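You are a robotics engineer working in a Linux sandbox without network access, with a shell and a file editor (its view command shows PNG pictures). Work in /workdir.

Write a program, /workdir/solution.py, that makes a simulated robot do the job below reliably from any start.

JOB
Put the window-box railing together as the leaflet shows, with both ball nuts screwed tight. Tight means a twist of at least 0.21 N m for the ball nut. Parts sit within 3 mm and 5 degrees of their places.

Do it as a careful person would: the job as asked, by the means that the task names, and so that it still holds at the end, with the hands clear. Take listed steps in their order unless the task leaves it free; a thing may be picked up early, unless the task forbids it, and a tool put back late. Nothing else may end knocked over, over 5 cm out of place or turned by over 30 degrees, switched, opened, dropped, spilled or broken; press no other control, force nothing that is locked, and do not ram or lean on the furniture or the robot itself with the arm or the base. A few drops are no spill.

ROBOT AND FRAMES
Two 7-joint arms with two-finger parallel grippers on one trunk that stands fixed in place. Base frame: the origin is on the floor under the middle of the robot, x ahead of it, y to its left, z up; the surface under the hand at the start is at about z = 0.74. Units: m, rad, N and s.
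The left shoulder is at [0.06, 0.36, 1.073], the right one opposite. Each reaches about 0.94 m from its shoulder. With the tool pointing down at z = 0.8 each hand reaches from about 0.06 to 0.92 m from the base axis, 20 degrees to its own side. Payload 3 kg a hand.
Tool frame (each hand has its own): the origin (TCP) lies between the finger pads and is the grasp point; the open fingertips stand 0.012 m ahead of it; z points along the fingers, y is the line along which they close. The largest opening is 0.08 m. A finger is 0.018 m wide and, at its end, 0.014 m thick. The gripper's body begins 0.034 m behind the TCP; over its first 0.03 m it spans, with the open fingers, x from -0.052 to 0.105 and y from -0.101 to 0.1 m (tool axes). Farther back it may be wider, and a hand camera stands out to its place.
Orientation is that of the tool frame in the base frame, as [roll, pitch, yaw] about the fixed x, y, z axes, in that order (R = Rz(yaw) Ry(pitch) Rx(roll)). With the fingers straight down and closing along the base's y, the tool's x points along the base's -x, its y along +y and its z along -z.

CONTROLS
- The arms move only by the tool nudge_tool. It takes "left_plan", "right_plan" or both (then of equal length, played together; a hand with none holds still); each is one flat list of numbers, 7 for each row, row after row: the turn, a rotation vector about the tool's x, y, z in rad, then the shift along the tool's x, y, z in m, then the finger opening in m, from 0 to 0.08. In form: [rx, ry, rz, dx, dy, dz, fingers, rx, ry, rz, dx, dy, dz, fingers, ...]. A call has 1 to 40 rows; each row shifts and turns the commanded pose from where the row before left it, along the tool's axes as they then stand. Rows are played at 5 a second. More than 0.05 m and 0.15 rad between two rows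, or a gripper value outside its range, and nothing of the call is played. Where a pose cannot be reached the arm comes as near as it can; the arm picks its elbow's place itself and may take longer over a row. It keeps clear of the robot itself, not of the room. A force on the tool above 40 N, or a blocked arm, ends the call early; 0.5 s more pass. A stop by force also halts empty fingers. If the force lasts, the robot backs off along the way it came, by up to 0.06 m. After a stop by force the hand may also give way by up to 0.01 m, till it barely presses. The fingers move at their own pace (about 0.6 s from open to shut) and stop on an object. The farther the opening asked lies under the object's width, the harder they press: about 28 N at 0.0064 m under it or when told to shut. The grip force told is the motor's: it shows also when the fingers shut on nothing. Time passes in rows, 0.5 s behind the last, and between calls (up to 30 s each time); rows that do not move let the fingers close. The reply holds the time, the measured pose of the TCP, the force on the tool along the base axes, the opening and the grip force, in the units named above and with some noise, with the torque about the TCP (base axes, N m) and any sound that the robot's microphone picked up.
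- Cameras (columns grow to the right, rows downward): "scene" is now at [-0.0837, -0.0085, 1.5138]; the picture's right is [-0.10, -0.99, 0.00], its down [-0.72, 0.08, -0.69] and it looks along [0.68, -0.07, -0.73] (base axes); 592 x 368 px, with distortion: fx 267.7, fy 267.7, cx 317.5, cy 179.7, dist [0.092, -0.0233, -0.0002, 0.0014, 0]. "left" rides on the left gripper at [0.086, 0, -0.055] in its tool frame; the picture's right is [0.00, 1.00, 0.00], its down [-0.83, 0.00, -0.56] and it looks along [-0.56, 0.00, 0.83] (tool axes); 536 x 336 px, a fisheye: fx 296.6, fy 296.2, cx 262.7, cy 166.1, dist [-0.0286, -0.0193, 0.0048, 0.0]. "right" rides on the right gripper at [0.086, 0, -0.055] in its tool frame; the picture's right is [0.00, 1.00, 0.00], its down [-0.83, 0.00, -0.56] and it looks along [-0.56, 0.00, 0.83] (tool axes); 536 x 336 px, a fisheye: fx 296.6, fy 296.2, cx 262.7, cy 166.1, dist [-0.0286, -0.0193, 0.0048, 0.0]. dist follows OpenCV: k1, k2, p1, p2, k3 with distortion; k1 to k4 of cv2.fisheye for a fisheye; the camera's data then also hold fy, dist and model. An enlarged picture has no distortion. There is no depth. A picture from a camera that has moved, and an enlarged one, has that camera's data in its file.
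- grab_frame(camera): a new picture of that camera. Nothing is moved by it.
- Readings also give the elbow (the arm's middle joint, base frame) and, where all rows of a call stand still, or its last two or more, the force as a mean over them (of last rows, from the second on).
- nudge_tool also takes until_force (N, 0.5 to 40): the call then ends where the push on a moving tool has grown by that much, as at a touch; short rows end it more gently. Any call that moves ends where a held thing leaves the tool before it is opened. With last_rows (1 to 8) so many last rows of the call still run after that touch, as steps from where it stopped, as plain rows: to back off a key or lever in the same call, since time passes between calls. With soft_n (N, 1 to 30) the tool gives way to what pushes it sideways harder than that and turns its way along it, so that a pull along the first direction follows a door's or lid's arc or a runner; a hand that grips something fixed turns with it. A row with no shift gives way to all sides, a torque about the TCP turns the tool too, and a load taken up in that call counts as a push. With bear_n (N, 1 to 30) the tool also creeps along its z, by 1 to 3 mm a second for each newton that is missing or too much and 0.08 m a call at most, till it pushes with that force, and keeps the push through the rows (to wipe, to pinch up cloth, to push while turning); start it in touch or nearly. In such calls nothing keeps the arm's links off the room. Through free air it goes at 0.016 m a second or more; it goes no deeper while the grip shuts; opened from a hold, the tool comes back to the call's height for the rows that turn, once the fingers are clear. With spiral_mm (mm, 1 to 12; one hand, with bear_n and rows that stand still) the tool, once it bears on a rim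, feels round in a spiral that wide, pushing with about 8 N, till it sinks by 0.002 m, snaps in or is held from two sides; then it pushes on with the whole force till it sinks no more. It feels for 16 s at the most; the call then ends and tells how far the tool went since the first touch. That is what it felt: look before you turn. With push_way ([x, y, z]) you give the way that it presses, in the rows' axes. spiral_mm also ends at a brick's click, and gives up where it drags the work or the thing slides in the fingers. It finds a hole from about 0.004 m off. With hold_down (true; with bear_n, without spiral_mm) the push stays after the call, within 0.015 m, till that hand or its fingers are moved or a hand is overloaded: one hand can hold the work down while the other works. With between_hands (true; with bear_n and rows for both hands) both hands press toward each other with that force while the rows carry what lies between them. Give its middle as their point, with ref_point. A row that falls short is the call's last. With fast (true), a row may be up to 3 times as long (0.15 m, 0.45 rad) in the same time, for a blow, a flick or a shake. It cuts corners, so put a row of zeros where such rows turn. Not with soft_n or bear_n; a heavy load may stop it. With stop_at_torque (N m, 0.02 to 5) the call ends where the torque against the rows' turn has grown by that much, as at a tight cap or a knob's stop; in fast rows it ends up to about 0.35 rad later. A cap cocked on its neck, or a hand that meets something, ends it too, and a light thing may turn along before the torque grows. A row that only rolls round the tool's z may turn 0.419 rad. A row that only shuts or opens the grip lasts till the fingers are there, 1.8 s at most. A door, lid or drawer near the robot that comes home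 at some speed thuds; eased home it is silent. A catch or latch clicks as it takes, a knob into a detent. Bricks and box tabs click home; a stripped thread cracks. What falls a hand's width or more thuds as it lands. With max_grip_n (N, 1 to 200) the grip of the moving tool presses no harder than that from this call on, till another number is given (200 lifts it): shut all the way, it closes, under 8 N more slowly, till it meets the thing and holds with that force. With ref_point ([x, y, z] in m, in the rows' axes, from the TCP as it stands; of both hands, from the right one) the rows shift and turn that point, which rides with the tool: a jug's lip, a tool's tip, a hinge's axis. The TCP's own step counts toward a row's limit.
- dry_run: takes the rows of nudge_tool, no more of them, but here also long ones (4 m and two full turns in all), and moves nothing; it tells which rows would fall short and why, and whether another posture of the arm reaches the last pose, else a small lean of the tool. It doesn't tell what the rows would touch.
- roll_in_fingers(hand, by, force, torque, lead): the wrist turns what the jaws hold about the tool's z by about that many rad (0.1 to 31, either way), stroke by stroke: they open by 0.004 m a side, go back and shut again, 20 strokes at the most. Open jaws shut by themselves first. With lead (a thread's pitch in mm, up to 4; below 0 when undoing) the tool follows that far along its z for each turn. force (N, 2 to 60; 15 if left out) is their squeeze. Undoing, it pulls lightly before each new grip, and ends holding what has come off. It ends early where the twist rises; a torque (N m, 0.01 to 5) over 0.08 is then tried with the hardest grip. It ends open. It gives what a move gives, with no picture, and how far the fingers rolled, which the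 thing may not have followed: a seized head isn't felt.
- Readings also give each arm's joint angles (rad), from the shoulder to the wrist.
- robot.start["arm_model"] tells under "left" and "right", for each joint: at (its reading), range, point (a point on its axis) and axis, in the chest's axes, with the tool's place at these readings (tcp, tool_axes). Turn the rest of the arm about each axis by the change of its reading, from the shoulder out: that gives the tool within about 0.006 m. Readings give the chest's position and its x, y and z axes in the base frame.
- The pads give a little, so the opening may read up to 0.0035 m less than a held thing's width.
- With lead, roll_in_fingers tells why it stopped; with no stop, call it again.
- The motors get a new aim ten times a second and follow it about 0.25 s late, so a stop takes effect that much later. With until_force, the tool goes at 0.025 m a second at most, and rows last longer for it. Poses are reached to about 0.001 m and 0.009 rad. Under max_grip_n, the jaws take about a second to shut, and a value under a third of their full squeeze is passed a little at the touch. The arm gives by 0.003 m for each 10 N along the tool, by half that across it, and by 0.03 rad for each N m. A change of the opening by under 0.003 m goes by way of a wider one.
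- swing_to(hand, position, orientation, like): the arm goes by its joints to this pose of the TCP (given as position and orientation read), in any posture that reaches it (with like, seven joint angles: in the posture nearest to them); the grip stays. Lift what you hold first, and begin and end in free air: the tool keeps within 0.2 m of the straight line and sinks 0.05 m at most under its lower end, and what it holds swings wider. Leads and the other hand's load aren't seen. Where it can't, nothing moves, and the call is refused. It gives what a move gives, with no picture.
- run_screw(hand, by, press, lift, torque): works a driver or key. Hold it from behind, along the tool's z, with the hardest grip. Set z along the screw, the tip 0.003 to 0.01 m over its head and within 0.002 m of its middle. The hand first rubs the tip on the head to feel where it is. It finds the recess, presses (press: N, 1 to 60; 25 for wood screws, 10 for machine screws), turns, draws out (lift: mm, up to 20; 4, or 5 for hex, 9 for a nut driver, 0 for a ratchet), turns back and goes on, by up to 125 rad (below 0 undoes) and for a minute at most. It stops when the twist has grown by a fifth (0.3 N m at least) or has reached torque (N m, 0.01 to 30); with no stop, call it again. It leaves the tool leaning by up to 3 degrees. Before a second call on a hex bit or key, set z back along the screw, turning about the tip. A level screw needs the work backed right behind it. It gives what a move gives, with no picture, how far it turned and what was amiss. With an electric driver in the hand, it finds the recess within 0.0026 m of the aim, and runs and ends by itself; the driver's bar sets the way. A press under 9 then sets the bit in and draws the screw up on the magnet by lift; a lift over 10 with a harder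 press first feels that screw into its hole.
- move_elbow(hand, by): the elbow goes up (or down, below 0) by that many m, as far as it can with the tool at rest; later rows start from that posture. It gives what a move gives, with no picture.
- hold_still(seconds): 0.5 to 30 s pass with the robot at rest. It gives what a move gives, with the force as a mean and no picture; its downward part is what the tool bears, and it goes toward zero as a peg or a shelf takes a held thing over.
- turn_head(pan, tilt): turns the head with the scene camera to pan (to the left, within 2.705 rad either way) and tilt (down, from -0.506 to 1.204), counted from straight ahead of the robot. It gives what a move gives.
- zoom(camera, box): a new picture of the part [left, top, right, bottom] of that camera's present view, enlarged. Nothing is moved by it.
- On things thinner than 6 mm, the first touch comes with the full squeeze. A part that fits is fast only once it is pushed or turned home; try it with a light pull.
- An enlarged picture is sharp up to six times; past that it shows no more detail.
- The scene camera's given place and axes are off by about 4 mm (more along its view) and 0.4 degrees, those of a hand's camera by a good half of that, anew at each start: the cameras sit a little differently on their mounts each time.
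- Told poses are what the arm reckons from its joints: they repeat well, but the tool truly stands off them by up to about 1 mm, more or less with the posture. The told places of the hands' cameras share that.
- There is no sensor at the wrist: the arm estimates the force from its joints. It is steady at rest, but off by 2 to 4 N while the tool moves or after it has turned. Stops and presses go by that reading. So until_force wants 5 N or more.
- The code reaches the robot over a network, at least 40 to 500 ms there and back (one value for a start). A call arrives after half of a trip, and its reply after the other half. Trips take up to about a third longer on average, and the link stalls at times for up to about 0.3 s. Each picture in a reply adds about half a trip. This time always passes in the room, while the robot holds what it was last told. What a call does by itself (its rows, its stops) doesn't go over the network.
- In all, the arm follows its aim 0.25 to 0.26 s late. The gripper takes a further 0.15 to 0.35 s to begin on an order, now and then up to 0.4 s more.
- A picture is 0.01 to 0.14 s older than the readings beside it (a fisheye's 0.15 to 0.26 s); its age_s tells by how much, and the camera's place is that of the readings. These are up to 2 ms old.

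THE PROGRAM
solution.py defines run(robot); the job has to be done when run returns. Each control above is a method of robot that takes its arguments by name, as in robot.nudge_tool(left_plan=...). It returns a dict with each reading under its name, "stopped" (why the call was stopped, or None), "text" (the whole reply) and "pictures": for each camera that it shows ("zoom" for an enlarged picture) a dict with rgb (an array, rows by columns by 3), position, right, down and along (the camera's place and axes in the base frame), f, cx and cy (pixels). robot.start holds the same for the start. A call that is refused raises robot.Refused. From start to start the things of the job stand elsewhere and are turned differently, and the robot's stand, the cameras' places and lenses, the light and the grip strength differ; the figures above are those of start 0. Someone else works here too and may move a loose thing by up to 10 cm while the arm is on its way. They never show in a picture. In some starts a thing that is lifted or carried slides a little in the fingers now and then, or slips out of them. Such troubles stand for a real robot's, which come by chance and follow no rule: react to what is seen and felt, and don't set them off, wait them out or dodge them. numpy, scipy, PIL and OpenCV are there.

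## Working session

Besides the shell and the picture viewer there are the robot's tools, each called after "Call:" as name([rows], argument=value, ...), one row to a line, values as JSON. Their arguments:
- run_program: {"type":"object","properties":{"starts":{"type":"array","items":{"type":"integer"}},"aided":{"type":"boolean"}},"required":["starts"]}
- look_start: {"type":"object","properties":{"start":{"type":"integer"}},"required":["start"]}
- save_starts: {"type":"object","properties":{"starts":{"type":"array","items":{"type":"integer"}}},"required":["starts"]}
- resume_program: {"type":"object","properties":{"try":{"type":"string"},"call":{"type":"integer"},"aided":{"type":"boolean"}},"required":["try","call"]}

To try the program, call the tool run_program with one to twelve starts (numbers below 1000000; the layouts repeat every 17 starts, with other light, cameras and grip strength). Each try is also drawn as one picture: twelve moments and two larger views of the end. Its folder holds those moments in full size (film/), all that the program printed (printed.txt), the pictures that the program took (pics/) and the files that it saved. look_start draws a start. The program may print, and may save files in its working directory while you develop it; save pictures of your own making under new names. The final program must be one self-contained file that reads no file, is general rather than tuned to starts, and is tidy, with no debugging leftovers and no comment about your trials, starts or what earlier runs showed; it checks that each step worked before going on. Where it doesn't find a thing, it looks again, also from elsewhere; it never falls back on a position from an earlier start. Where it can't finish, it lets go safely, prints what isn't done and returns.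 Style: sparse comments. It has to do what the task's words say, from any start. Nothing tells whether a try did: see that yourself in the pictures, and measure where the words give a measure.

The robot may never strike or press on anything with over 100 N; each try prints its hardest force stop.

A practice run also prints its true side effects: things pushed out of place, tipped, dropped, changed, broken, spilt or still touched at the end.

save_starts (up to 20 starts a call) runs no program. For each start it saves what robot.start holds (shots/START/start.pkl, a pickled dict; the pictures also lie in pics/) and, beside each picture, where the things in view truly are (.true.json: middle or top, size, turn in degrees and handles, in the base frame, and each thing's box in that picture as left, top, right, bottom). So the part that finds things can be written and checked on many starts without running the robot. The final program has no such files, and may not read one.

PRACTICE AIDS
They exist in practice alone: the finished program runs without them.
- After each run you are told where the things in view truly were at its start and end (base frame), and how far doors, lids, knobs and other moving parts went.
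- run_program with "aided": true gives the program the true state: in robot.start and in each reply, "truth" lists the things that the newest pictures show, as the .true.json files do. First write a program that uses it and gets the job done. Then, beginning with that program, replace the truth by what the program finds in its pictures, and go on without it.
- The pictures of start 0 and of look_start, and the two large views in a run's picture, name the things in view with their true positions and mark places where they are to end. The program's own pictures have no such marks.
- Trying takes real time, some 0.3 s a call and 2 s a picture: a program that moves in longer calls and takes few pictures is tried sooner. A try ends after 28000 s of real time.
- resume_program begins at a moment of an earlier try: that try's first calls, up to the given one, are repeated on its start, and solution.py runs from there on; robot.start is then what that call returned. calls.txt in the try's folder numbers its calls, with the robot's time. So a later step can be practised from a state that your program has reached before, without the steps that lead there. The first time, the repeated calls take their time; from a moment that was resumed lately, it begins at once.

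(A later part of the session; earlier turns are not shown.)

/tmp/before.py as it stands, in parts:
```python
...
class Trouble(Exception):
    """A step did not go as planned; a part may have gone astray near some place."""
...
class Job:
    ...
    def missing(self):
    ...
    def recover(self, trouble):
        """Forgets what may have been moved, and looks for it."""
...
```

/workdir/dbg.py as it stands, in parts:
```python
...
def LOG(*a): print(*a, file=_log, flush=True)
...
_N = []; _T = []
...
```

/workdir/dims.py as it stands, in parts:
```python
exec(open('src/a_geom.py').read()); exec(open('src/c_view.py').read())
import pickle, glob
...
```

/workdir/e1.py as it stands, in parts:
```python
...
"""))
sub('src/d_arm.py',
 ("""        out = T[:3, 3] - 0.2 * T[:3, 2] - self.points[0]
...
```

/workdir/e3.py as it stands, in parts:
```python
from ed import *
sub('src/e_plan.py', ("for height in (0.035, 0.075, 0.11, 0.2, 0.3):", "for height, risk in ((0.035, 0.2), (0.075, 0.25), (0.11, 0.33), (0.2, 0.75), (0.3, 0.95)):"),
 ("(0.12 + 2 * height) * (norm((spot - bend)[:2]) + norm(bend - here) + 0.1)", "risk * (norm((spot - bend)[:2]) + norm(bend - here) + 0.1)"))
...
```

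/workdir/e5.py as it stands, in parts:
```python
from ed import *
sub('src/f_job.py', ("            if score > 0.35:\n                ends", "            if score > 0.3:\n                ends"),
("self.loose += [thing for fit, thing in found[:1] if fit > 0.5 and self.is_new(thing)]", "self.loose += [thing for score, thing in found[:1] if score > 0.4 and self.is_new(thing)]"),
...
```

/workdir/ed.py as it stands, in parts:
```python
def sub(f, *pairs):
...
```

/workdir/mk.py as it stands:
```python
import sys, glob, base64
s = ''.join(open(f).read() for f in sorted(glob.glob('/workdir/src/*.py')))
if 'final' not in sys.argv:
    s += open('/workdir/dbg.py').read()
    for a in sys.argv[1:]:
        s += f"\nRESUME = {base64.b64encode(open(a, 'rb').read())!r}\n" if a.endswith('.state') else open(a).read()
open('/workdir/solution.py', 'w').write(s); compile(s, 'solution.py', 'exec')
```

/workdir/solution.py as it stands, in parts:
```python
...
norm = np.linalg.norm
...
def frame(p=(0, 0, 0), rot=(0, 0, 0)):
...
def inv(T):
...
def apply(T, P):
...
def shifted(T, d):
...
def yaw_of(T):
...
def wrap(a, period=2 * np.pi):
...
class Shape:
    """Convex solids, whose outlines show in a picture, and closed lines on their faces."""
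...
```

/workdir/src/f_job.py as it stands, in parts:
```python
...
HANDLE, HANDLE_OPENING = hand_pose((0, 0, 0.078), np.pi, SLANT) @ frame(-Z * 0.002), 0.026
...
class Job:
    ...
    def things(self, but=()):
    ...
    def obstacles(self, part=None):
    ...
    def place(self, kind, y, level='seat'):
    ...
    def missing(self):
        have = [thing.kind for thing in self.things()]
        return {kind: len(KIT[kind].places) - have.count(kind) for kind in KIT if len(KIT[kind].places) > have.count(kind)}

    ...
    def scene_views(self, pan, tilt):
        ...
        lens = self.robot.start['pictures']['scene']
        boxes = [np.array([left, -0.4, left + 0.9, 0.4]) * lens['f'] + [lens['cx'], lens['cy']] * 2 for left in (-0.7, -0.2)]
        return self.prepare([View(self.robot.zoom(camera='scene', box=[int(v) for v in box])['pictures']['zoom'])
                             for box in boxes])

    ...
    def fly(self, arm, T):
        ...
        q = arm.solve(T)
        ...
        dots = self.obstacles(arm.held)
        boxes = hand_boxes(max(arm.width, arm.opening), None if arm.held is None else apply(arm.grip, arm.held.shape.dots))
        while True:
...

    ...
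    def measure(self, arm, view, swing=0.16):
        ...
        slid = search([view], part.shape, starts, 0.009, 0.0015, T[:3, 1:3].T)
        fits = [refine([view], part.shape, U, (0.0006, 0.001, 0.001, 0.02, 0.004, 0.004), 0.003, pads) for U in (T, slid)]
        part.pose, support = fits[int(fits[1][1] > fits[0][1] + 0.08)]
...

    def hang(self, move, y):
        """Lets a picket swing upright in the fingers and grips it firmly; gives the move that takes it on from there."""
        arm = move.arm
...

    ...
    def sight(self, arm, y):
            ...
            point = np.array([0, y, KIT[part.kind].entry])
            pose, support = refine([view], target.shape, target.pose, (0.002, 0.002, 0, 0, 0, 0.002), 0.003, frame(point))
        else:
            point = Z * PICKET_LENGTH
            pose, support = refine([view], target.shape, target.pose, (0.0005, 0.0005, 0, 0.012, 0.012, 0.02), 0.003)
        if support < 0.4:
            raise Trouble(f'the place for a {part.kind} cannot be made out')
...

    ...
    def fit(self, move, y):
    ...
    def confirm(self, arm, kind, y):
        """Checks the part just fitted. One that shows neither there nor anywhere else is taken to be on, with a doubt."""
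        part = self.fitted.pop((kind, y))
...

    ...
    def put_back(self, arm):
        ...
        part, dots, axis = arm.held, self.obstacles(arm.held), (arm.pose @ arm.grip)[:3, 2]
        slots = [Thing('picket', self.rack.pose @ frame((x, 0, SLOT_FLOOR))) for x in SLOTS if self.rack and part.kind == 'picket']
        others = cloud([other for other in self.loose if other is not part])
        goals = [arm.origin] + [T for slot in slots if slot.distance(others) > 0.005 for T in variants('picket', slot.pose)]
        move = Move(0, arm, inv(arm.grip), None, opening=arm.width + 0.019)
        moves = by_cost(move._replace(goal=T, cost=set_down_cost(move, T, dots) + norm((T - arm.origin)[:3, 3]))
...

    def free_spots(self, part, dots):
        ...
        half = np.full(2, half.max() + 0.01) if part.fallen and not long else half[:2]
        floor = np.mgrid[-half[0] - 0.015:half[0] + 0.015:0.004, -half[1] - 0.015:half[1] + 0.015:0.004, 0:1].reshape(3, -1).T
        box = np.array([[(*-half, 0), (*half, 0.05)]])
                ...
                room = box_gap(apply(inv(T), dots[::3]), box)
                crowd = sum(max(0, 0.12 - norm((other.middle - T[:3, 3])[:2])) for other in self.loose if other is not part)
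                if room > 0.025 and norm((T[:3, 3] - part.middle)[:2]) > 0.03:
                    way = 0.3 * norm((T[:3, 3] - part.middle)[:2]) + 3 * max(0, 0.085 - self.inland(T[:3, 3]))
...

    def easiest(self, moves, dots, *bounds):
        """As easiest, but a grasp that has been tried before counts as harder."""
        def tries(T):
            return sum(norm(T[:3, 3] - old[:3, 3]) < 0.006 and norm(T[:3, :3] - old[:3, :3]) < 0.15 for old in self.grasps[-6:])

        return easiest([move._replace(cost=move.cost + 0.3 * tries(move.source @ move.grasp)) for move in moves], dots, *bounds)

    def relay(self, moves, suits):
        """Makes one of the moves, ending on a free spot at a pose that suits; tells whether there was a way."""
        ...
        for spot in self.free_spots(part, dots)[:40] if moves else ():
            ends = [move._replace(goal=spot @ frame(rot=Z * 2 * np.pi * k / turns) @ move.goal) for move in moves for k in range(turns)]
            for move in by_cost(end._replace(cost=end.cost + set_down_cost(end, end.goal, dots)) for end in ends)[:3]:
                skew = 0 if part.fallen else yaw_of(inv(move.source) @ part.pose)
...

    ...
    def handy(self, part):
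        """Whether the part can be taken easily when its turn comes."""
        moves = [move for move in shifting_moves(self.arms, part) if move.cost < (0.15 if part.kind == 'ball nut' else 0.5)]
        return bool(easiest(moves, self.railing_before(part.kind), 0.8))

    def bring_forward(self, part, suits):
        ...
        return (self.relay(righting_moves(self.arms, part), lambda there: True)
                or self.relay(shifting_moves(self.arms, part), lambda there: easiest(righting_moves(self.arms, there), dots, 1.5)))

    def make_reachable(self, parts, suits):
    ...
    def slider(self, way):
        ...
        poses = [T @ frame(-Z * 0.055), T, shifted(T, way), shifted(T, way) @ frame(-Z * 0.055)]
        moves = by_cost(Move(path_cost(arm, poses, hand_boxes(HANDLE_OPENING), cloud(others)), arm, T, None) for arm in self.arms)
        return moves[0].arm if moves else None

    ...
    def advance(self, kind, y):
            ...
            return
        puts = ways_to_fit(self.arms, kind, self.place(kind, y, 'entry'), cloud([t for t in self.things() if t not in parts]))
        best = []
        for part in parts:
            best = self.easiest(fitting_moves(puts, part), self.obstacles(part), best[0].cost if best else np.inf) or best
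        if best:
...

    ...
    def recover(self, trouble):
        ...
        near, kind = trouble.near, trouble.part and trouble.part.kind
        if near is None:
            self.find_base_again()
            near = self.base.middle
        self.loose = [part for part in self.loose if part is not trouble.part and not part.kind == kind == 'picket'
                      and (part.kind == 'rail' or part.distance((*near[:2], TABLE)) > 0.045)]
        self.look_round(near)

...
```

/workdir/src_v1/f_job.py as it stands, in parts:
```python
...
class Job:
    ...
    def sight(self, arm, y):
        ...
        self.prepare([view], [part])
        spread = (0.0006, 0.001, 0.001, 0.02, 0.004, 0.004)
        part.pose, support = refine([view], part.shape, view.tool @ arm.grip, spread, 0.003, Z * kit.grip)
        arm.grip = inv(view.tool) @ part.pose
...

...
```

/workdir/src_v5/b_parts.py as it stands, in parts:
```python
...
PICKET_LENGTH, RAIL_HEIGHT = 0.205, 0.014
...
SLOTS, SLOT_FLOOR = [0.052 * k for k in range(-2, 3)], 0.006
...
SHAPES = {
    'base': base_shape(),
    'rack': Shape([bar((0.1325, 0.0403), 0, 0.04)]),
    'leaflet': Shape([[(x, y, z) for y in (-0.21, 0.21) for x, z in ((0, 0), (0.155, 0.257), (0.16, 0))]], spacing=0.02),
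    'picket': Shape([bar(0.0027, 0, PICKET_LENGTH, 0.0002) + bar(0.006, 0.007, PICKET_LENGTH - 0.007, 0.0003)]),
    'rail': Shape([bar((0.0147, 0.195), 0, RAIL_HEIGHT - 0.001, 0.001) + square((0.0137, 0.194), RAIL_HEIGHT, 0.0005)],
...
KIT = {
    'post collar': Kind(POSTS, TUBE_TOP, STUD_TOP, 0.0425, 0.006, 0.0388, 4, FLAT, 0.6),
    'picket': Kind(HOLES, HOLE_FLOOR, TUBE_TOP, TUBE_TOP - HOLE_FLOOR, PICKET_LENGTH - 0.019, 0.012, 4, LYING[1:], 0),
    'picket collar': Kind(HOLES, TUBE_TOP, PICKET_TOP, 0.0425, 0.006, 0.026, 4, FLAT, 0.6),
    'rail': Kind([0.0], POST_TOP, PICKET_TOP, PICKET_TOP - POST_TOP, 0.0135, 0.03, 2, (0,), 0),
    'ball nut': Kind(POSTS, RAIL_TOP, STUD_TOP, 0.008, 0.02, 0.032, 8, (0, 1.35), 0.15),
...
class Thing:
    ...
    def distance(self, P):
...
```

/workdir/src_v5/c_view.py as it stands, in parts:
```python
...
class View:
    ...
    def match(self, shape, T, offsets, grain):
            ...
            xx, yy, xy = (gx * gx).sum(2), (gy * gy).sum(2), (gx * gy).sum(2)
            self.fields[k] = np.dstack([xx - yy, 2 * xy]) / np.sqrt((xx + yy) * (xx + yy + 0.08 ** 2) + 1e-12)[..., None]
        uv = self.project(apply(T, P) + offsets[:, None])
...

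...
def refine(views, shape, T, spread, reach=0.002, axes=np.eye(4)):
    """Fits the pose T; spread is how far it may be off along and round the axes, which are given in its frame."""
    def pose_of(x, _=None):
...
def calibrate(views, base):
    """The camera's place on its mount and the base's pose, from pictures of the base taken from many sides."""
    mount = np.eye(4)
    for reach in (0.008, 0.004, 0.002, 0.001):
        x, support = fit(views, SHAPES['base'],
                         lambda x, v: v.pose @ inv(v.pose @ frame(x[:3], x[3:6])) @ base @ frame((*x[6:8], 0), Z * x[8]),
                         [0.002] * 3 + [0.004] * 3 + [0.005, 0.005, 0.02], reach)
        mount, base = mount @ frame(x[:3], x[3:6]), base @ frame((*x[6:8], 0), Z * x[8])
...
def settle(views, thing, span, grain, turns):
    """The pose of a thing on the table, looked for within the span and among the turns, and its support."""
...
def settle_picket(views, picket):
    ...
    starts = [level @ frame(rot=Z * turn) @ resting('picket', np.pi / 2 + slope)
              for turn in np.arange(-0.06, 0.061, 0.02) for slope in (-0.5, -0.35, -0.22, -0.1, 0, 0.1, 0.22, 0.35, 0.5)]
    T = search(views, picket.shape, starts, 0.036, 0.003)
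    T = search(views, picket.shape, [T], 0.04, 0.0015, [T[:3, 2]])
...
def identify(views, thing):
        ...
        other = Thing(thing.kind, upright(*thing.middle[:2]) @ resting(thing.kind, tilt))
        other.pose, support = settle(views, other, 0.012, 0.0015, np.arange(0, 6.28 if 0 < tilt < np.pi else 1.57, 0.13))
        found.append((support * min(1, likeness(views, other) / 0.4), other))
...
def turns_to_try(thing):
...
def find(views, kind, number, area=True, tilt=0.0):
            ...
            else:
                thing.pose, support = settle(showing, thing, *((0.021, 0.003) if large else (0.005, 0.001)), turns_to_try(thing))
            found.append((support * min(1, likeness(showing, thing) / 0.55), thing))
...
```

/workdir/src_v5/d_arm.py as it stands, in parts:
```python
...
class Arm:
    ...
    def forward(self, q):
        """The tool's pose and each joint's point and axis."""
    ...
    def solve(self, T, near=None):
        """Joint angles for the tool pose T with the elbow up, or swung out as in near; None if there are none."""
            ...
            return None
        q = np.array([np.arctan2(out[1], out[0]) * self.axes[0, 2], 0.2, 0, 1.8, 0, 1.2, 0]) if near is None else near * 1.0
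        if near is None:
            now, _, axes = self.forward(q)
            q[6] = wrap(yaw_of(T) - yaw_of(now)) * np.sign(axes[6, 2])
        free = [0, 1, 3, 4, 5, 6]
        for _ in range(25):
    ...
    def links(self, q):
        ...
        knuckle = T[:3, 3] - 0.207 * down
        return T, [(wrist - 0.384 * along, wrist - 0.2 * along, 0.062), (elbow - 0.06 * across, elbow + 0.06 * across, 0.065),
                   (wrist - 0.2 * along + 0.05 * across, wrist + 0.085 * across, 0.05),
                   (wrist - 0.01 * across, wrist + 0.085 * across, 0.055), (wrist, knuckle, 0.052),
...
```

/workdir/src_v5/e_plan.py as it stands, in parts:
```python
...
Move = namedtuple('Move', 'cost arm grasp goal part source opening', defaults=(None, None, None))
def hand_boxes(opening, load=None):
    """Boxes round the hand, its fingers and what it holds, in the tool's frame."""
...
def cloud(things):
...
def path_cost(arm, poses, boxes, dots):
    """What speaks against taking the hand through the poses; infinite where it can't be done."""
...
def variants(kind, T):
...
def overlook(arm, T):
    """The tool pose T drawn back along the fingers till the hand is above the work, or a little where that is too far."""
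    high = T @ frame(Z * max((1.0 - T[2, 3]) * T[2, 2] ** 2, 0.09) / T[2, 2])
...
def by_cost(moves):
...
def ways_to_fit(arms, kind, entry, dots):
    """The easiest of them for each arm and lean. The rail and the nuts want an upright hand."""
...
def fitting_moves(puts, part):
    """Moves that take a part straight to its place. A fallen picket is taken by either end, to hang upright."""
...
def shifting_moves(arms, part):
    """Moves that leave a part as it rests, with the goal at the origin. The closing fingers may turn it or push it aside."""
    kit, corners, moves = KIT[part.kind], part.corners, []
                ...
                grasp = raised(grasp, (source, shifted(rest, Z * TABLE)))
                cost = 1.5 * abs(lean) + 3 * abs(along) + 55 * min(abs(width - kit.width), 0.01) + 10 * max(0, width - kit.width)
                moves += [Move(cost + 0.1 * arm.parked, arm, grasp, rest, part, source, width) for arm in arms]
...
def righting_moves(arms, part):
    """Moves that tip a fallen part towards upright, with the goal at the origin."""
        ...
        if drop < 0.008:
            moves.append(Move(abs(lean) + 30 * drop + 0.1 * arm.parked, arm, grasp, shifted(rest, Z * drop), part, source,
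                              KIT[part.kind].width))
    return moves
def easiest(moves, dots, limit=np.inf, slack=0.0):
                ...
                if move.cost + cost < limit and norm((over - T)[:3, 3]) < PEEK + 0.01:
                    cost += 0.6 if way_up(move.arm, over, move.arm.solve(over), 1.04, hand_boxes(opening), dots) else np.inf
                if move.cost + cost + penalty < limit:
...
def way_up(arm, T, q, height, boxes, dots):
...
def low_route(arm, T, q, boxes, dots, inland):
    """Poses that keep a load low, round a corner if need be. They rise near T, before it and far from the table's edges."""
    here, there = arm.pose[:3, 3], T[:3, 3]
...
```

```bash
cd /workdir && cp -r src src_v6 && cat > e6.py <<'EOF'
from ed import sub
sub('src/b_parts.py',
 ("""    'leaflet': Shape([[(x, y, z) for y in (-0.21, 0.21) for x, z in ((0, 0), (0.155, 0.257), (0.16, 0))]], spacing=0.02),""",
  """    'leaflet': Shape([[(x, y, z) for y in (-0.21, 0.21) for x, z in ((0, 0), (0.155, 0.257), (0.16, 0))]],
                     spacing=0.02),"""))
sub('src/c_view.py',
 ("""            self.fields[k] = np.dstack([xx - yy, 2 * xy]) / np.sqrt((xx + yy) * (xx + yy + 0.08 ** 2) + 1e-12)[..., None]""",
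  """            energy = np.sqrt((xx + yy) * (xx + yy + 0.08 ** 2) + 1e-12)
            self.fields[k] = np.dstack([xx - yy, 2 * xy]) / energy[..., None]"""),
 ("""    mount = np.eye(4)
    for reach in (0.008, 0.004, 0.002, 0.001):
        x, support = fit(views, SHAPES['base'],
                         lambda x, v: v.pose @ inv(v.pose @ frame(x[:3], x[3:6])) @ base @ frame((*x[6:8], 0), Z * x[8]),
                         [0.002] * 3 + [0.004] * 3 + [0.005, 0.005, 0.02], reach)""",
  """    def pose_of(x, view):
        return view.pose @ inv(view.pose @ frame(x[:3], x[3:6])) @ base @ frame((*x[6:8], 0), Z * x[8])

    mount = np.eye(4)
    for reach in (0.008, 0.004, 0.002, 0.001):
        x, support = fit(views, SHAPES['base'], pose_of, [0.002] * 3 + [0.004] * 3 + [0.005, 0.005, 0.02], reach)"""),
 ("""              for turn in np.arange(-0.06, 0.061, 0.02) for slope in (-0.5, -0.35, -0.22, -0.1, 0, 0.1, 0.22, 0.35, 0.5)]""",
  """              for turn in np.arange(-0.06, 0.061, 0.02)
              for slope in (-0.5, -0.35, -0.22, -0.1, 0, 0.1, 0.22, 0.35, 0.5)]"""),
 ("""        other.pose, support = settle(views, other, 0.012, 0.0015, np.arange(0, 6.28 if 0 < tilt < np.pi else 1.57, 0.13))""",
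  """        turns = np.arange(0, 6.28 if 0 < tilt < np.pi else 1.57, 0.13)
        other.pose, support = settle(views, other, 0.012, 0.0015, turns)"""),
 ("""                thing.pose, support = settle(showing, thing, *((0.021, 0.003) if large else (0.005, 0.001)), turns_to_try(thing))""",
  """                span, grain = (0.021, 0.003) if large else (0.005, 0.001)
                thing.pose, support = settle(showing, thing, span, grain, turns_to_try(thing))"""))
sub('src/d_arm.py',
 ("""        q = np.array([np.arctan2(out[1], out[0]) * self.axes[0, 2], 0.2, 0, 1.8, 0, 1.2, 0]) if near is None else near * 1.0
        if near is None:
            now, _, axes = self.forward(q)
            q[6] = wrap(yaw_of(T) - yaw_of(now)) * np.sign(axes[6, 2])
        free = [0, 1, 3, 4, 5, 6]""",
  """        if near is None:
            near = np.array([np.arctan2(out[1], out[0]) * self.axes[0, 2], 0.2, 0, 1.8, 0, 1.2, 0])
            now, _, axes = self.forward(near)
            near[6] = wrap(yaw_of(T) - yaw_of(now)) * np.sign(axes[6, 2])
        q, free = near * 1.0, [0, 1, 3, 4, 5, 6]"""),
 ("""        return T, [(wrist - 0.384 * along, wrist - 0.2 * along, 0.062), (elbow - 0.06 * across, elbow + 0.06 * across, 0.065),""",
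  """        return T, [(wrist - 0.384 * along, wrist - 0.2 * along, 0.062),
                   (elbow - 0.06 * across, elbow + 0.06 * across, 0.065),"""))
sub('src/e_plan.py',
 ('''"""The tool pose T drawn back along the fingers till the hand is above the work, or a little where that is too far."""''',
  '''"""The tool pose T drawn back along the fingers till it is above the work, or a little where that is too far."""'''),
 ('''"""Moves that leave a part as it rests, with the goal at the origin. The closing fingers may turn it or push it aside."""''',
  '''"""Moves that leave a part as it rests, with the goal at the origin. The fingers may turn it or push it aside."""'''),
 ("""                cost = 1.5 * abs(lean) + 3 * abs(along) + 55 * min(abs(width - kit.width), 0.01) + 10 * max(0, width - kit.width)""",
  """                cost = (1.5 * abs(lean) + 3 * abs(along)
                        + 55 * min(abs(width - kit.width), 0.01) + 10 * max(0, width - kit.width))"""),
 ("""            moves.append(Move(abs(lean) + 30 * drop + 0.1 * arm.parked, arm, grasp, shifted(rest, Z * drop), part, source,
                              KIT[part.kind].width))""",
  """            moves.append(Move(abs(lean) + 30 * drop + 0.1 * arm.parked, arm, grasp, shifted(rest, Z * drop),
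                              part, source, KIT[part.kind].width))"""),
 ("""                    cost += 0.6 if way_up(move.arm, over, move.arm.solve(over), 1.04, hand_boxes(opening), dots) else np.inf""",
  """                    way_out = way_up(move.arm, over, move.arm.solve(over), 1.04, hand_boxes(opening), dots)
                    cost += 0.6 if way_out else np.inf"""),
 ('''"""Poses that keep a load low, round a corner if need be. They rise near T, before it and far from the table's edges."""''',
  '''"""Poses that keep a load low, round a corner if need be. They rise just before T, far from the table's edges."""'''))
sub('src/f_job.py',
 ("""        return {kind: len(KIT[kind].places) - have.count(kind) for kind in KIT if len(KIT[kind].places) > have.count(kind)}""",
  """        lacking = {kind: len(KIT[kind].places) - have.count(kind) for kind in KIT}
        return {kind: count for kind, count in lacking.items() if count > 0}"""),
 ("""        boxes = [np.array([left, -0.4, left + 0.9, 0.4]) * lens['f'] + [lens['cx'], lens['cy']] * 2 for left in (-0.7, -0.2)]""",
  """        boxes = [np.array([left, -0.4, left + 0.9, 0.4]) * lens['f'] + [lens['cx'], lens['cy']] * 2
                 for left in (-0.7, -0.2)]"""),
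 ("""        boxes = hand_boxes(max(arm.width, arm.opening), None if arm.held is None else apply(arm.grip, arm.held.shape.dots))""",
  """        load = None if arm.held is None else apply(arm.grip, arm.held.shape.dots)
        boxes = hand_boxes(max(arm.width, arm.opening), load)"""),
 ("""        fits = [refine([view], part.shape, U, (0.0006, 0.001, 0.001, 0.02, 0.004, 0.004), 0.003, pads) for U in (T, slid)]""",
  """        spread = (0.0006, 0.001, 0.001, 0.02, 0.004, 0.004)
        fits = [refine([view], part.shape, U, spread, 0.003, pads) for U in (T, slid)]"""),
 ('''"""Lets a picket swing upright in the fingers and grips it firmly; gives the move that takes it on from there."""''',
  '''"""Lets a picket swing upright in the fingers and grips it firmly; gives the move that takes it on."""'''),
 ("""            pose, support = refine([view], target.shape, target.pose, (0.002, 0.002, 0, 0, 0, 0.002), 0.003, frame(point))
        else:
            point = Z * PICKET_LENGTH
            pose, support = refine([view], target.shape, target.pose, (0.0005, 0.0005, 0, 0.012, 0.012, 0.02), 0.003)
""",
  """            spread, axes = (0.002, 0.002, 0, 0, 0, 0.002), frame(point)
        else:
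            point = Z * PICKET_LENGTH
            spread, axes = (0.0005, 0.0005, 0, 0.012, 0.012, 0.02), frame()
        pose, support = refine([view], target.shape, target.pose, spread, 0.003, axes)
"""),
 ('''"""Checks the part just fitted. One that shows neither there nor anywhere else is taken to be on, with a doubt."""''',
  '''"""Checks the part just fitted. One that shows neither there nor elsewhere is taken to be on, with a doubt."""'''),
 ("""        slots = [Thing('picket', self.rack.pose @ frame((x, 0, SLOT_FLOOR))) for x in SLOTS if self.rack and part.kind == 'picket']""",
  """        slots = [Thing('picket', self.rack.pose @ frame((x, 0, SLOT_FLOOR)))
                 for x in SLOTS if self.rack and part.kind == 'picket']"""),
 ("""        goals = [arm.origin] + [T for slot in slots if slot.distance(others) > 0.005 for T in variants('picket', slot.pose)]""",
  """        goals = [arm.origin] + [T for slot in slots if slot.distance(others) > 0.005
                                for T in variants('picket', slot.pose)]"""),
 ("""        floor = np.mgrid[-half[0] - 0.015:half[0] + 0.015:0.004, -half[1] - 0.015:half[1] + 0.015:0.004, 0:1].reshape(3, -1).T""",
  """        a, b = half + 0.015
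        floor = np.mgrid[-a:a:0.004, -b:b:0.004, 0:1].reshape(3, -1).T"""),
 ("""                crowd = sum(max(0, 0.12 - norm((other.middle - T[:3, 3])[:2])) for other in self.loose if other is not part)""",
  """                crowd = sum(max(0, 0.12 - norm((other.middle - T[:3, 3])[:2]))
                            for other in self.loose if other is not part)"""),
 ("""            return sum(norm(T[:3, 3] - old[:3, 3]) < 0.006 and norm(T[:3, :3] - old[:3, :3]) < 0.15 for old in self.grasps[-6:])

        return easiest([move._replace(cost=move.cost + 0.3 * tries(move.source @ move.grasp)) for move in moves], dots, *bounds)""",
  """            return sum(norm(T[:3, 3] - old[:3, 3]) < 0.006 and norm(T[:3, :3] - old[:3, :3]) < 0.15
                       for old in self.grasps[-6:])

        moves = [move._replace(cost=move.cost + 0.3 * tries(move.source @ move.grasp)) for move in moves]
        return easiest(moves, dots, *bounds)"""),
 ("""            ends = [move._replace(goal=spot @ frame(rot=Z * 2 * np.pi * k / turns) @ move.goal) for move in moves for k in range(turns)]""",
  """            ends = [move._replace(goal=spot @ frame(rot=Z * 2 * np.pi * k / turns) @ move.goal)
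                    for move in moves for k in range(turns)]"""),
 ("""        moves = [move for move in shifting_moves(self.arms, part) if move.cost < (0.15 if part.kind == 'ball nut' else 0.5)]""",
  """        limit = 0.15 if part.kind == 'ball nut' else 0.5
        moves = [move for move in shifting_moves(self.arms, part) if move.cost < limit]"""),
 ("""                or self.relay(shifting_moves(self.arms, part), lambda there: easiest(righting_moves(self.arms, there), dots, 1.5)))""",
  """                or self.relay(shifting_moves(self.arms, part),
                              lambda there: easiest(righting_moves(self.arms, there), dots, 1.5)))"""),
 ("""        moves = by_cost(Move(path_cost(arm, poses, hand_boxes(HANDLE_OPENING), cloud(others)), arm, T, None) for arm in self.arms)""",
  """        boxes, dots = hand_boxes(HANDLE_OPENING), cloud(others)
        moves = by_cost(Move(path_cost(arm, poses, boxes, dots), arm, T, None) for arm in self.arms)"""),
 ("""        puts = ways_to_fit(self.arms, kind, self.place(kind, y, 'entry'), cloud([t for t in self.things() if t not in parts]))
        best = []
        for part in parts:
            best = self.easiest(fitting_moves(puts, part), self.obstacles(part), best[0].cost if best else np.inf) or best""",
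  """        puts = ways_to_fit(self.arms, kind, self.place(kind, y, 'entry'), cloud(self.things(parts)))
        best = []
        for part in parts:
            limit = best[0].cost if best else np.inf
            best = self.easiest(fitting_moves(puts, part), self.obstacles(part), limit) or best"""))
EOF
python3 e6.py && python3 mk.py final && awk 'length > 120 {print FILENAME": "FNR": "$0}' solution.py; python3 -m pyflakes solution.py 2>&1 | head; cat t12.py t21.py off2.py | head -80
```

```text
python3.13: No module named pyflakes
from off2 import *
def dry(path):
    job = restore(path); t = time.time(); job.grasps, job.doubts = [], []
    if getattr(job, 'table', None) is None: job.table = np.ones(CELLS, bool)
    for a in job.arms: a.parked = True
    out = []
    def d(move): return f"{move.part.kind[0:2] if 'collar' not in move.part.kind else move.part.kind[:2] + 'c'}{move.arm.name[0].upper()}{move.cost:.1f}"
    def route(move, T):
        a = move.arm; a.pose = shifted(move.source @ move.grasp, Z * lift_for(move)); a.joints = a.solve(a.pose); t = time.time()
        boxes = hand_boxes(KIT[move.part.kind].width, apply(inv(move.grasp), move.part.shape.dots))
        r = low_route(a, T, a.solve(T), boxes, job.obstacles(move.part), job.inland)
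        if r is None: return f'(HIGH {time.time() - t:.1f}s)'
        low = [s for s in r if abs(s[2, 3] - r[0][2, 3]) < 1e-4]; v = low[-1]; L = sum(norm((b - a)[:3, 3]) for a, b in zip(r, r[1:]))
        return f'(z{(r[0][2, 3] - a.pose[2, 3] + 0.015) * 100:.0f} L{L * 100:.0f} y{np.degrees(wrap(yaw_of(v) - yaw_of(T))):.0f}:{(v[:2, 3] - T[:2, 3])[0] * 100:.0f},{(v[:2, 3] - T[:2, 3])[1] * 100:.0f}' + (f' {time.time() - t:.1f}s' if time.time() - t > 1 else '') + ')'
    def fit_(move, y):
        out.append(d(move) + route(move, shifted(job.place(move.part.kind, y, 'entry'), Z * 0.025 - 0.055 * X * (move.part.kind == 'rail')) @ frame(rot=(inv(job.base.pose) @ move.goal)[:3, :3]) @ move.grasp)); job.loose.remove(move.part); job.fitted[move.part.kind, y] = Thing(move.part.kind, job.place(move.part.kind, y))
        for a in job.arms: a.parked = a is not move.arm
    def carry(move, there):
        out.append(f"[{d(move)}{route(move, shifted(move.goal, Z * 0.05) @ move.grasp)} {(move.part.middle - job.base.pose[:3, 3])[:2].round(2)}>{(there.middle - job.base.pose[:3, 3])[:2].round(2)} t{time.time() - t:.0f}]"); move.part.pose = there.pose
        if len(out) > 45: raise Trouble('loop')
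    job.fit, job.carry = fit_, carry
    try:
        for kind in KIT:
            for y in KIT[kind].places:
                while (kind, y) not in job.fitted: job.advance(kind, y)
    except Trouble as e: out.append(f'TROUBLE {e} {[(p.middle - job.base.pose[:3, 3])[:2].round(3) for p in job.loose if p.kind == kind]}')
    print(path.split('/')[1], job.base.pose[:2, 3].round(2), ' '.join(out), f'{time.time() - t:.0f}s', flush=True)
if __name__ == '__main__':
    for n in sys.argv[1:]:
        dry(sorted(glob.glob(f'runs/02[278]_start{n}/s*.state') or glob.glob(f'runs/01[79]_start{n}/s*.state') or glob.glob(f'runs/009_start{n}/s*.state'))[0])
from off2 import *
class Done(Exception): pass
for path in sys.argv[1:]:
    job = restore(path); job.grasps = []; t = time.time()
    kind, y = next((k, y) for k in KIT for y in KIT[k].places if (k, y) not in job.fitted); print(path, kind, y, [((p.middle - job.base.middle)[:2].round(3), round(p.tilt, 1)) for p in job.loose if p.kind == kind])
    def fit_(m, y): print('  fit', m.arm.name, round(m.cost, 2), (m.source @ m.grasp)[:3, 2].round(2)); raise Done
    def carry(m, there):
        print('  carry', m.part.kind, m.arm.name, round(m.cost, 2), (m.source @ m.grasp)[:3, 2].round(2), (there.middle - job.base.middle)[:2].round(3), round(m.opening, 3), round(time.time() - t))
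        m.part.pose = there.pose if there.tilt > 0.7 else upright(*there.middle[:2], yaw_of(there.pose))
    def slide(arm, way): print('  slide', arm.name, way, round(time.time() - t)); job.shift_railing(frame(way))
    job.fit, job.carry, job.slide = fit_, carry, slide
    try:
        for _ in range(6): job.advance(kind, y)
    except (Done, Trouble) as e: print('  end', e, round(time.time() - t))
from off import *
import zlib
np.set_printoptions(suppress=True, linewidth=200)
def restore(path):
    st = pickle.loads(zlib.decompress(open(path, 'rb').read())); job = Job.__new__(Job); job.robot = None; job.arms = []; job.home = None; job.__dict__.update(st['rest'])
    for d in st['arms']:
        a = Arm.__new__(Arm); a.__dict__.update(d); a.robot = None; a.held = None; job.arms.append(a)
    th = lambda t: t and Thing(*t)
    job.base, job.rack, job.leaflet = th(st['base']), th(st['rack']), th(st['leaflet']); job.loose = [th(t) for t in st['loose']]
    job.fitted = {k: th(t) for k, t in st['fitted'].items()}; job.bare = st['bare'] * 1.0
    job.grasps, job.doubts = [], []
    if getattr(job, 'table', None) is None: job.table = np.ones(CELLS, bool)
    job.shore = cv2.distanceTransform(job.table.astype(np.uint8), cv2.DIST_L2, 3) * CELL
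    return job
```

```bash
cd /workdir && cat off.py | head -20; cat > names.py <<'EOF'
import symtable, builtins, ast, re
src = open('solution.py').read(); top = symtable.symtable(src, 's', 'exec')
defined = {s.get_name() for s in top.get_symbols() if s.is_assigned() or s.is_imported() or s.is_namespace()}
def walk(t):
    for s in t.get_symbols():
        if s.is_global() and s.is_referenced() and s.get_name() not in defined and not hasattr(builtins, s.get_name()): print('undefined', t.get_name(), s.get_name())
        if t.get_type() == 'function' and s.is_local() and s.is_assigned() and not s.is_referenced() and s.get_name() != '_' and not any(s.get_name() in [f.get_name() for f in c.get_symbols()] for c in t.get_children()): print('unused', t.get_name(), s.get_name())
    for c in t.get_children(): walk(c)
walk(top)
for n in defined | {f.name for f in ast.walk(ast.parse(src)) if isinstance(f, ast.FunctionDef)}:
    if len(re.findall(r'\b' + n + r'\b', src)) < 2 and not n.startswith('__'): print('never used', n)
EOF
python3 names.py; nproc; free -g
```

```text
import pickle, glob, json, sys, time, os
from PIL import Image
for _f in sorted(glob.glob('/workdir/src/*.py')): exec(compile(open(_f).read(), _f, 'exec'))
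class Fake:
    def __init__(s, n): s.start = pickle.load(open(f'/workdir/shots/{n % 17}/start.pkl', 'rb'))
def loadv(f, mount=None):
    z = pickle.load(open(f, 'rb'))
    if 'png' in z: z['rgb'] = cv2.imdecode(z['png'], 1)
    v = View(z, z.get('mount') if mount is None else mount); v.z = z; v.name = os.path.basename(f)[:-4]
    if 'tool' in z: v.tool = z['tool']; v.hand = v.blockers = [(finger_shape(z['width']), v.tool)]
    return v
def draw(views, items, out, cols=3, size=536, gam=0.7):
    ims = []
    for k, v in enumerate(views):
        im = (255 * (v.rgb / 255.) ** gam).astype(np.uint8)
        for shape, T in (items(k) if callable(items) else items):
            P, uv, n = v.lines(shape, T, 4 * max(1, 536 / size) / v.scale(apply(T, shape.corners)))
            for u in uv: cv2.circle(im, tuple((u * 16).astype(int)), 8, (255, 0, 0), -1, cv2.LINE_AA, 4)
        c = np.zeros((size, size, 3), np.uint8); s = size / max(im.shape[:2]); im = cv2.resize(im, None, fx=s, fy=s, interpolation=cv2.INTER_AREA); c[:im.shape[0], :im.shape[1]] = im[:size, :size]
        cv2.putText(c, getattr(v, 'name', ''), (4, 14), 0, 0.45, (255, 255, 0), 1); ims.append(c)
unused square quarter
unused search T
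unused candidates material
unused candidates layers
unused settle_picket level
unused fitting_moves ends
unused shifting_moves cost
unused way_up way
unused missing have
unused scene_views lens
unused measure pads
unused measure spread
unused put_back others
unused easiest tries
unused relay turns
unused relay spot
unused handy limit
unused slider other
unused recover kind
unused run undone
2
               total        used        free      shared  buff/cache   available
Mem:               3           0           3           0           0           3
Swap:              0           0           0
```

```bash
cd /workdir && ls runs | tail -30 | tr '\n' ' '; (timeout 500 python3 t12.py 22 25 > /tmp/new.txt 2>&1 &) ; mkdir -p /tmp/old && cp off.py off2.py t12.py /tmp/old/ && sed -i 's#/workdir/src/#/workdir/src_v6/#' /tmp/old/off.py && timeout 500 python3 /tmp/old/t12.py 22 25 > /tmp/oldr.txt 2>&1; sleep 15; cut -c1-700 /tmp/new.txt; echo; cut -c1-700 /tmp/oldr.txt
```

```text
027_start23 027_start24 027_start25 027_start27 027_start28 027_start30 027_start31 027_start32 028_start34 028_start35 028_start36 028_start37 028_start39 028_start41 028_start44 028_start47 028_start48 028_start49 029_start44 030_start44 031_start38 031_start40 031_start42 031_start43 031_start45 031_start46 031_start50 031_start51 031_start52 031_start53 027_start22 [0.69 0.  ] pocR0.9(z11 L28 y90:-7,-4 1.5s) pocR1.0(z8 L81 y0:-4,-7) [picR1.6(z11 L22 y-0:0,0) [ 0.1  -0.21]>[-0.04 -0.26] t18] [picR2.0(z11 L49 y-0:0,0 1.3s) [ 0.14 -0.08]>[-0.15  0.23] t48] [fiL0.6(z8 L26 y0:0,0) [0.1  0.01]>[-0.07  0.09] t55] piL0.3(z3 L51 y0:0,0) piL0.1(z3 L44 y0:0,0) piL0.1(z3 L36 y0:0,0) piL0.1(z3 L33 y-0:-7,4 3.2s) piL0.1(z2 L26 y-0:-5,3) picL1.4(z8 L57 y0:-10,5 1.4s) picR1.3(z8 L66 y-0:-10,-5 3.3s) picR1.1(z20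 L32 y-0:-5,-3 4.6s) picR1.3(z4 L47 y-0:-10,-5 1.5s) picR1.4(z11 L40 y-0:-8,0 1.0s) raR0.2(z20 L13 y-0:0,0 1.0s) baR0.0(z4 L58 y-0:0,-14 1.2s) [baR0.3(z4 L47 y-0:0,0) [ 0.13 -0.33]>[-0.09 -0.08] t94] baL0.6(z7 L50 y-0:-8,0 1.2s) fiR0.3(z4 L58 y-0:0,-
027_start25 [ 0.64 -0.1 ] pocR0.9(z4 L54 y-0:0,-11) pocR1.0(z8 L81 y0:-4,-7 5.4s) [fiR0.1(z8 L20 y-0:0,0) [ 0.11 -0.03]>[-0.07 -0.05] t16] [fiR1.1(z8 L70 y-0:0,0 1.5s) [ 0.21 -0.04]>[-0.15  0.34] t46] piR0.6(z3 L53 y-0:0,0) piL0.3(z3 L44 y0:0,0) piL0.1(z3 L37 y-0:0,0) piL0.1(z3 L29 y0:0,0) piL0.1(z3 L27 y0:-5,3 1.2s) picL1.3(z4 L48 y0:-8,0) picR1.4(z11 L59 y-0:-10,-17 8.2s) picR1.4(z8 L80 y-0:-10,-5 7.3s) picR1.4(z8 L90 y-0:-10,-5 8.7s) picR1.0(z8 L92 y-0:-11,0 5.2s) raR0.2(z20 L14 y0:0,0 1.1s) baR0.0(z8 L33 y0:-8,0) baR0.1(z8 L88 y0:-8,0 2.3s) fiR0.2(z8 L43 y-0:-8,0) fiR0.3(z8 L38 y-90:-8,0 1.3s) fiR0.3(z8 L62 y-90:-8,0 1.6s) fiL0.4(z3 L55 y90:-10,5 2.0s) fiL0.7(z4 L44 y90:-8,0 1.3s) 113s

027_start22 [0.69 0.  ] pocR0.9(z11 L28 y90:-7,-4 1.5s) pocR1.0(z8 L81 y0:-4,-7) [picR1.6(z11 L22 y-0:0,0) [ 0.1  -0.21]>[-0.04 -0.26] t18] [picR2.0(z11 L49 y-0:0,0 1.3s) [ 0.14 -0.08]>[-0.15  0.23] t48] [fiL0.6(z8 L26 y0:0,0) [0.1  0.01]>[-0.07  0.09] t56] piL0.3(z3 L51 y0:0,0) piL0.1(z3 L44 y0:0,0) piL0.1(z3 L36 y0:0,0) piL0.1(z3 L33 y-0:-7,4 3.2s) piL0.1(z2 L26 y-0:-5,3) picL1.4(z8 L57 y0:-10,5 1.4s) picR1.3(z8 L66 y-0:-10,-5 3.3s) picR1.1(z20 L32 y-0:-5,-3 4.7s) picR1.3(z4 L47 y-0:-10,-5 1.4s) picR1.4(z11 L40 y-0:-8,0 1.0s) raR0.2(z20 L13 y-0:0,0) baR0.0(z4 L58 y-0:0,-14 1.2s) [baR0.3(z4 L47 y-0:0,0) [ 0.13 -0.33]>[-0.09 -0.08] t95] baL0.6(z7 L50 y-0:-8,0 1.2s) fiR0.3(z4 L58 y-0:0,-20 3.
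027_start25 [ 0.64 -0.1 ] pocR0.9(z4 L54 y-0:0,-11) pocR1.0(z8 L81 y0:-4,-7 5.2s) [fiR0.1(z8 L20 y-0:0,0) [ 0.11 -0.03]>[-0.07 -0.05] t16] [fiR1.1(z8 L70 y-0:0,0 1.5s) [ 0.21 -0.04]>[-0.15  0.34] t46] piR0.6(z3 L53 y-0:0,0) piL0.3(z3 L44 y0:0,0) piL0.1(z3 L37 y-0:0,0) piL0.1(z3 L29 y0:0,0) piL0.1(z3 L27 y0:-5,3 1.2s) picL1.3(z4 L48 y0:-8,0) picR1.4(z11 L59 y-0:-10,-17 8.0s) picR1.4(z8 L80 y-0:-10,-5 7.2s) picR1.4(z8 L90 y-0:-10,-5 8.6s) picR1.0(z8 L92 y-0:-11,0 5.4s) raR0.2(z20 L14 y0:0,0 1.2s) baR0.0(z8 L33 y0:-8,0) baR0.1(z8 L88 y0:-8,0 2.4s) fiR0.2(z8 L43 y-0:-8,0) fiR0.3(z8 L38 y-90:-8,0 1.3s) fiR0.3(z8 L62 y-90:-8,0 1.6s) fiL0.4(z3 L55 y90:-10,5 1.9s) fiL0.7(z4 L44 y90:-8,0 1.3s) 113s
```

```bash
cd /workdir && cat > exp12.py <<'EOF'

def _assemble(self):
    for off in ((0, 0.1, 0), (0.08, -0.06, 0), (-0.06, -0.14, 0)):
        rail = next(p for p in self.loose if p.kind == 'rail'); was = rail.pose.copy()
        rail.pose = shifted(rail.pose, off); LOG('WAS', was[:3, 3].round(4), np.degrees(yaw_of(was)).round(1))
        self.recover(Trouble('x', rail))
        now = [p for p in self.loose if p.kind == 'rail']
        _N.append(f"off {[((p.pose - was)[:3, 3] * 1000).round(1).tolist() + [np.degrees(wrap(yaw_of(p.pose) - yaw_of(was), np.pi)).round(1)] for p in now]} missing {self.missing()} calls {_S['calls']};")
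Job.assemble = _assemble
EOF
python3 mk.py runs/031_start38/s0064.state exp12.py
```

```text
(no output)
```

Call:
resume_program(try="031_start38", call=64)

```text
start 38: the program ran to its end; ended at 155 s after 32 calls; force stops 0; side effects: none; picture: runs/032_start38/film.png
truly, at the start (base frame, m): picket middle [0.5, 0.368, 0.848], turned -61.0 degrees; small collar middle [0.441, -0.194, 0.748], turned 179.0 degrees; finial middle [0.798, -0.338, 0.768], turned 144.0 degrees; picket middle [0.546, 0.393, 0.848], turned -61.0 degrees; small collar middle [0.472, -0.132, 0.748], turned -123.0 degrees; finial middle [0.538, -0.135, 0.768], turned 46.0 degrees; picket middle [0.591, 0.418, 0.848], turned -61.0 degrees; small collar middle [0.598, -0.16, 0.748], turned 31.0 degrees; finial middle [0.685, -0.411, 0.768], turned 20.0 degrees; picket middle [0.637, 0.443, 0.848], turned -61.0 degrees; small collar middle [0.551, -0.452, 0.748], turned 72.0 degrees; finial middle [0.791, -0.179, 0.768], turned -148.0 degrees; picket middle [0.683, 0.468, 0.848], turned -61.0 degrees; small collar middle [0.478, -0.307, 0.748], turned -101.0 degrees; finial middle [0.539, 0.075, 0.768], turned -19.0 degrees; top rail middle [0.495, 0.1, 0.747], turned -90.0 degrees
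truly, at the end (base frame, m): picket middle [0.5, 0.368, 0.848], turned -61.0 degrees; small collar middle [0.441, -0.194, 0.748], turned 179.0 degrees; finial middle [0.798, -0.338, 0.768], turned 144.0 degrees; picket middle [0.546, 0.393, 0.848], turned -61.0 degrees; small collar middle [0.472, -0.132, 0.748], turned -123.0 degrees; finial middle [0.538, -0.135, 0.768], turned 46.0 degrees; picket middle [0.591, 0.418, 0.848], turned -61.0 degrees; small collar middle [0.598, -0.16, 0.748], turned 31.0 degrees; finial middle [0.685, -0.411, 0.768], turned 20.0 degrees; picket middle [0.637, 0.443, 0.848], turned -61.0 degrees; small collar middle [0.551, -0.452, 0.748], turned 72.0 degrees; finial middle [0.791, -0.179, 0.768], turned -148.0 degrees; picket middle [0.683, 0.468, 0.848], turned -61.0 degrees; small collar middle [0.478, -0.307, 0.748], turned -101.0 degrees; finial middle [0.539, 0.075, 0.768], turned -19.0 degrees; top rail middle [0.495, 0.1, 0.747], turned -90.0 degrees
Not done: 2 x post collar not fitted; 5 x picket not fitted; 5 x picket collar not fitted; 1 x rail not fitted; 2 x ball nut not fitted; 5 x finial not fitted
off [[-1.3, -0.0, 0.0, np.float64(-0.3)]] missing {} calls 73; off [[-0.1, 0.0, -0.0, np.float64(-0.1)]] missing {} calls 86; off [[0.2, -0.0, 0.0, np.float64(0.1)]] missing {} calls 95; calls 96 pictures 30 sim 155.0 real 61 cpu 16 rss 393
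```

```bash
cd /workdir && python3 mk.py final && cp solution.py final_v7.py && rm -rf src_v7 && cp -r src src_v7 && tail -12 solution.py && df -h /workdir | tail -1
```

```text
def run(robot):
    job = Job(robot)
    for stage in (job.assemble, job.finish):
        try:
            stage()
        except (Trouble, robot.Refused) as trouble:
            print('Stopped:', trouble)
    undone = [kind for kind in KIT for y in KIT[kind].places if (kind, y) not in job.fitted]
    notes = [f'{undone.count(kind)} x {kind} not fitted' for kind in KIT if kind in undone] + job.doubts
    print('Not done: ' + '; '.join(notes) if notes else 'The railing is assembled.')
/dev/vda        252G  5.7G   76G   7% /
```

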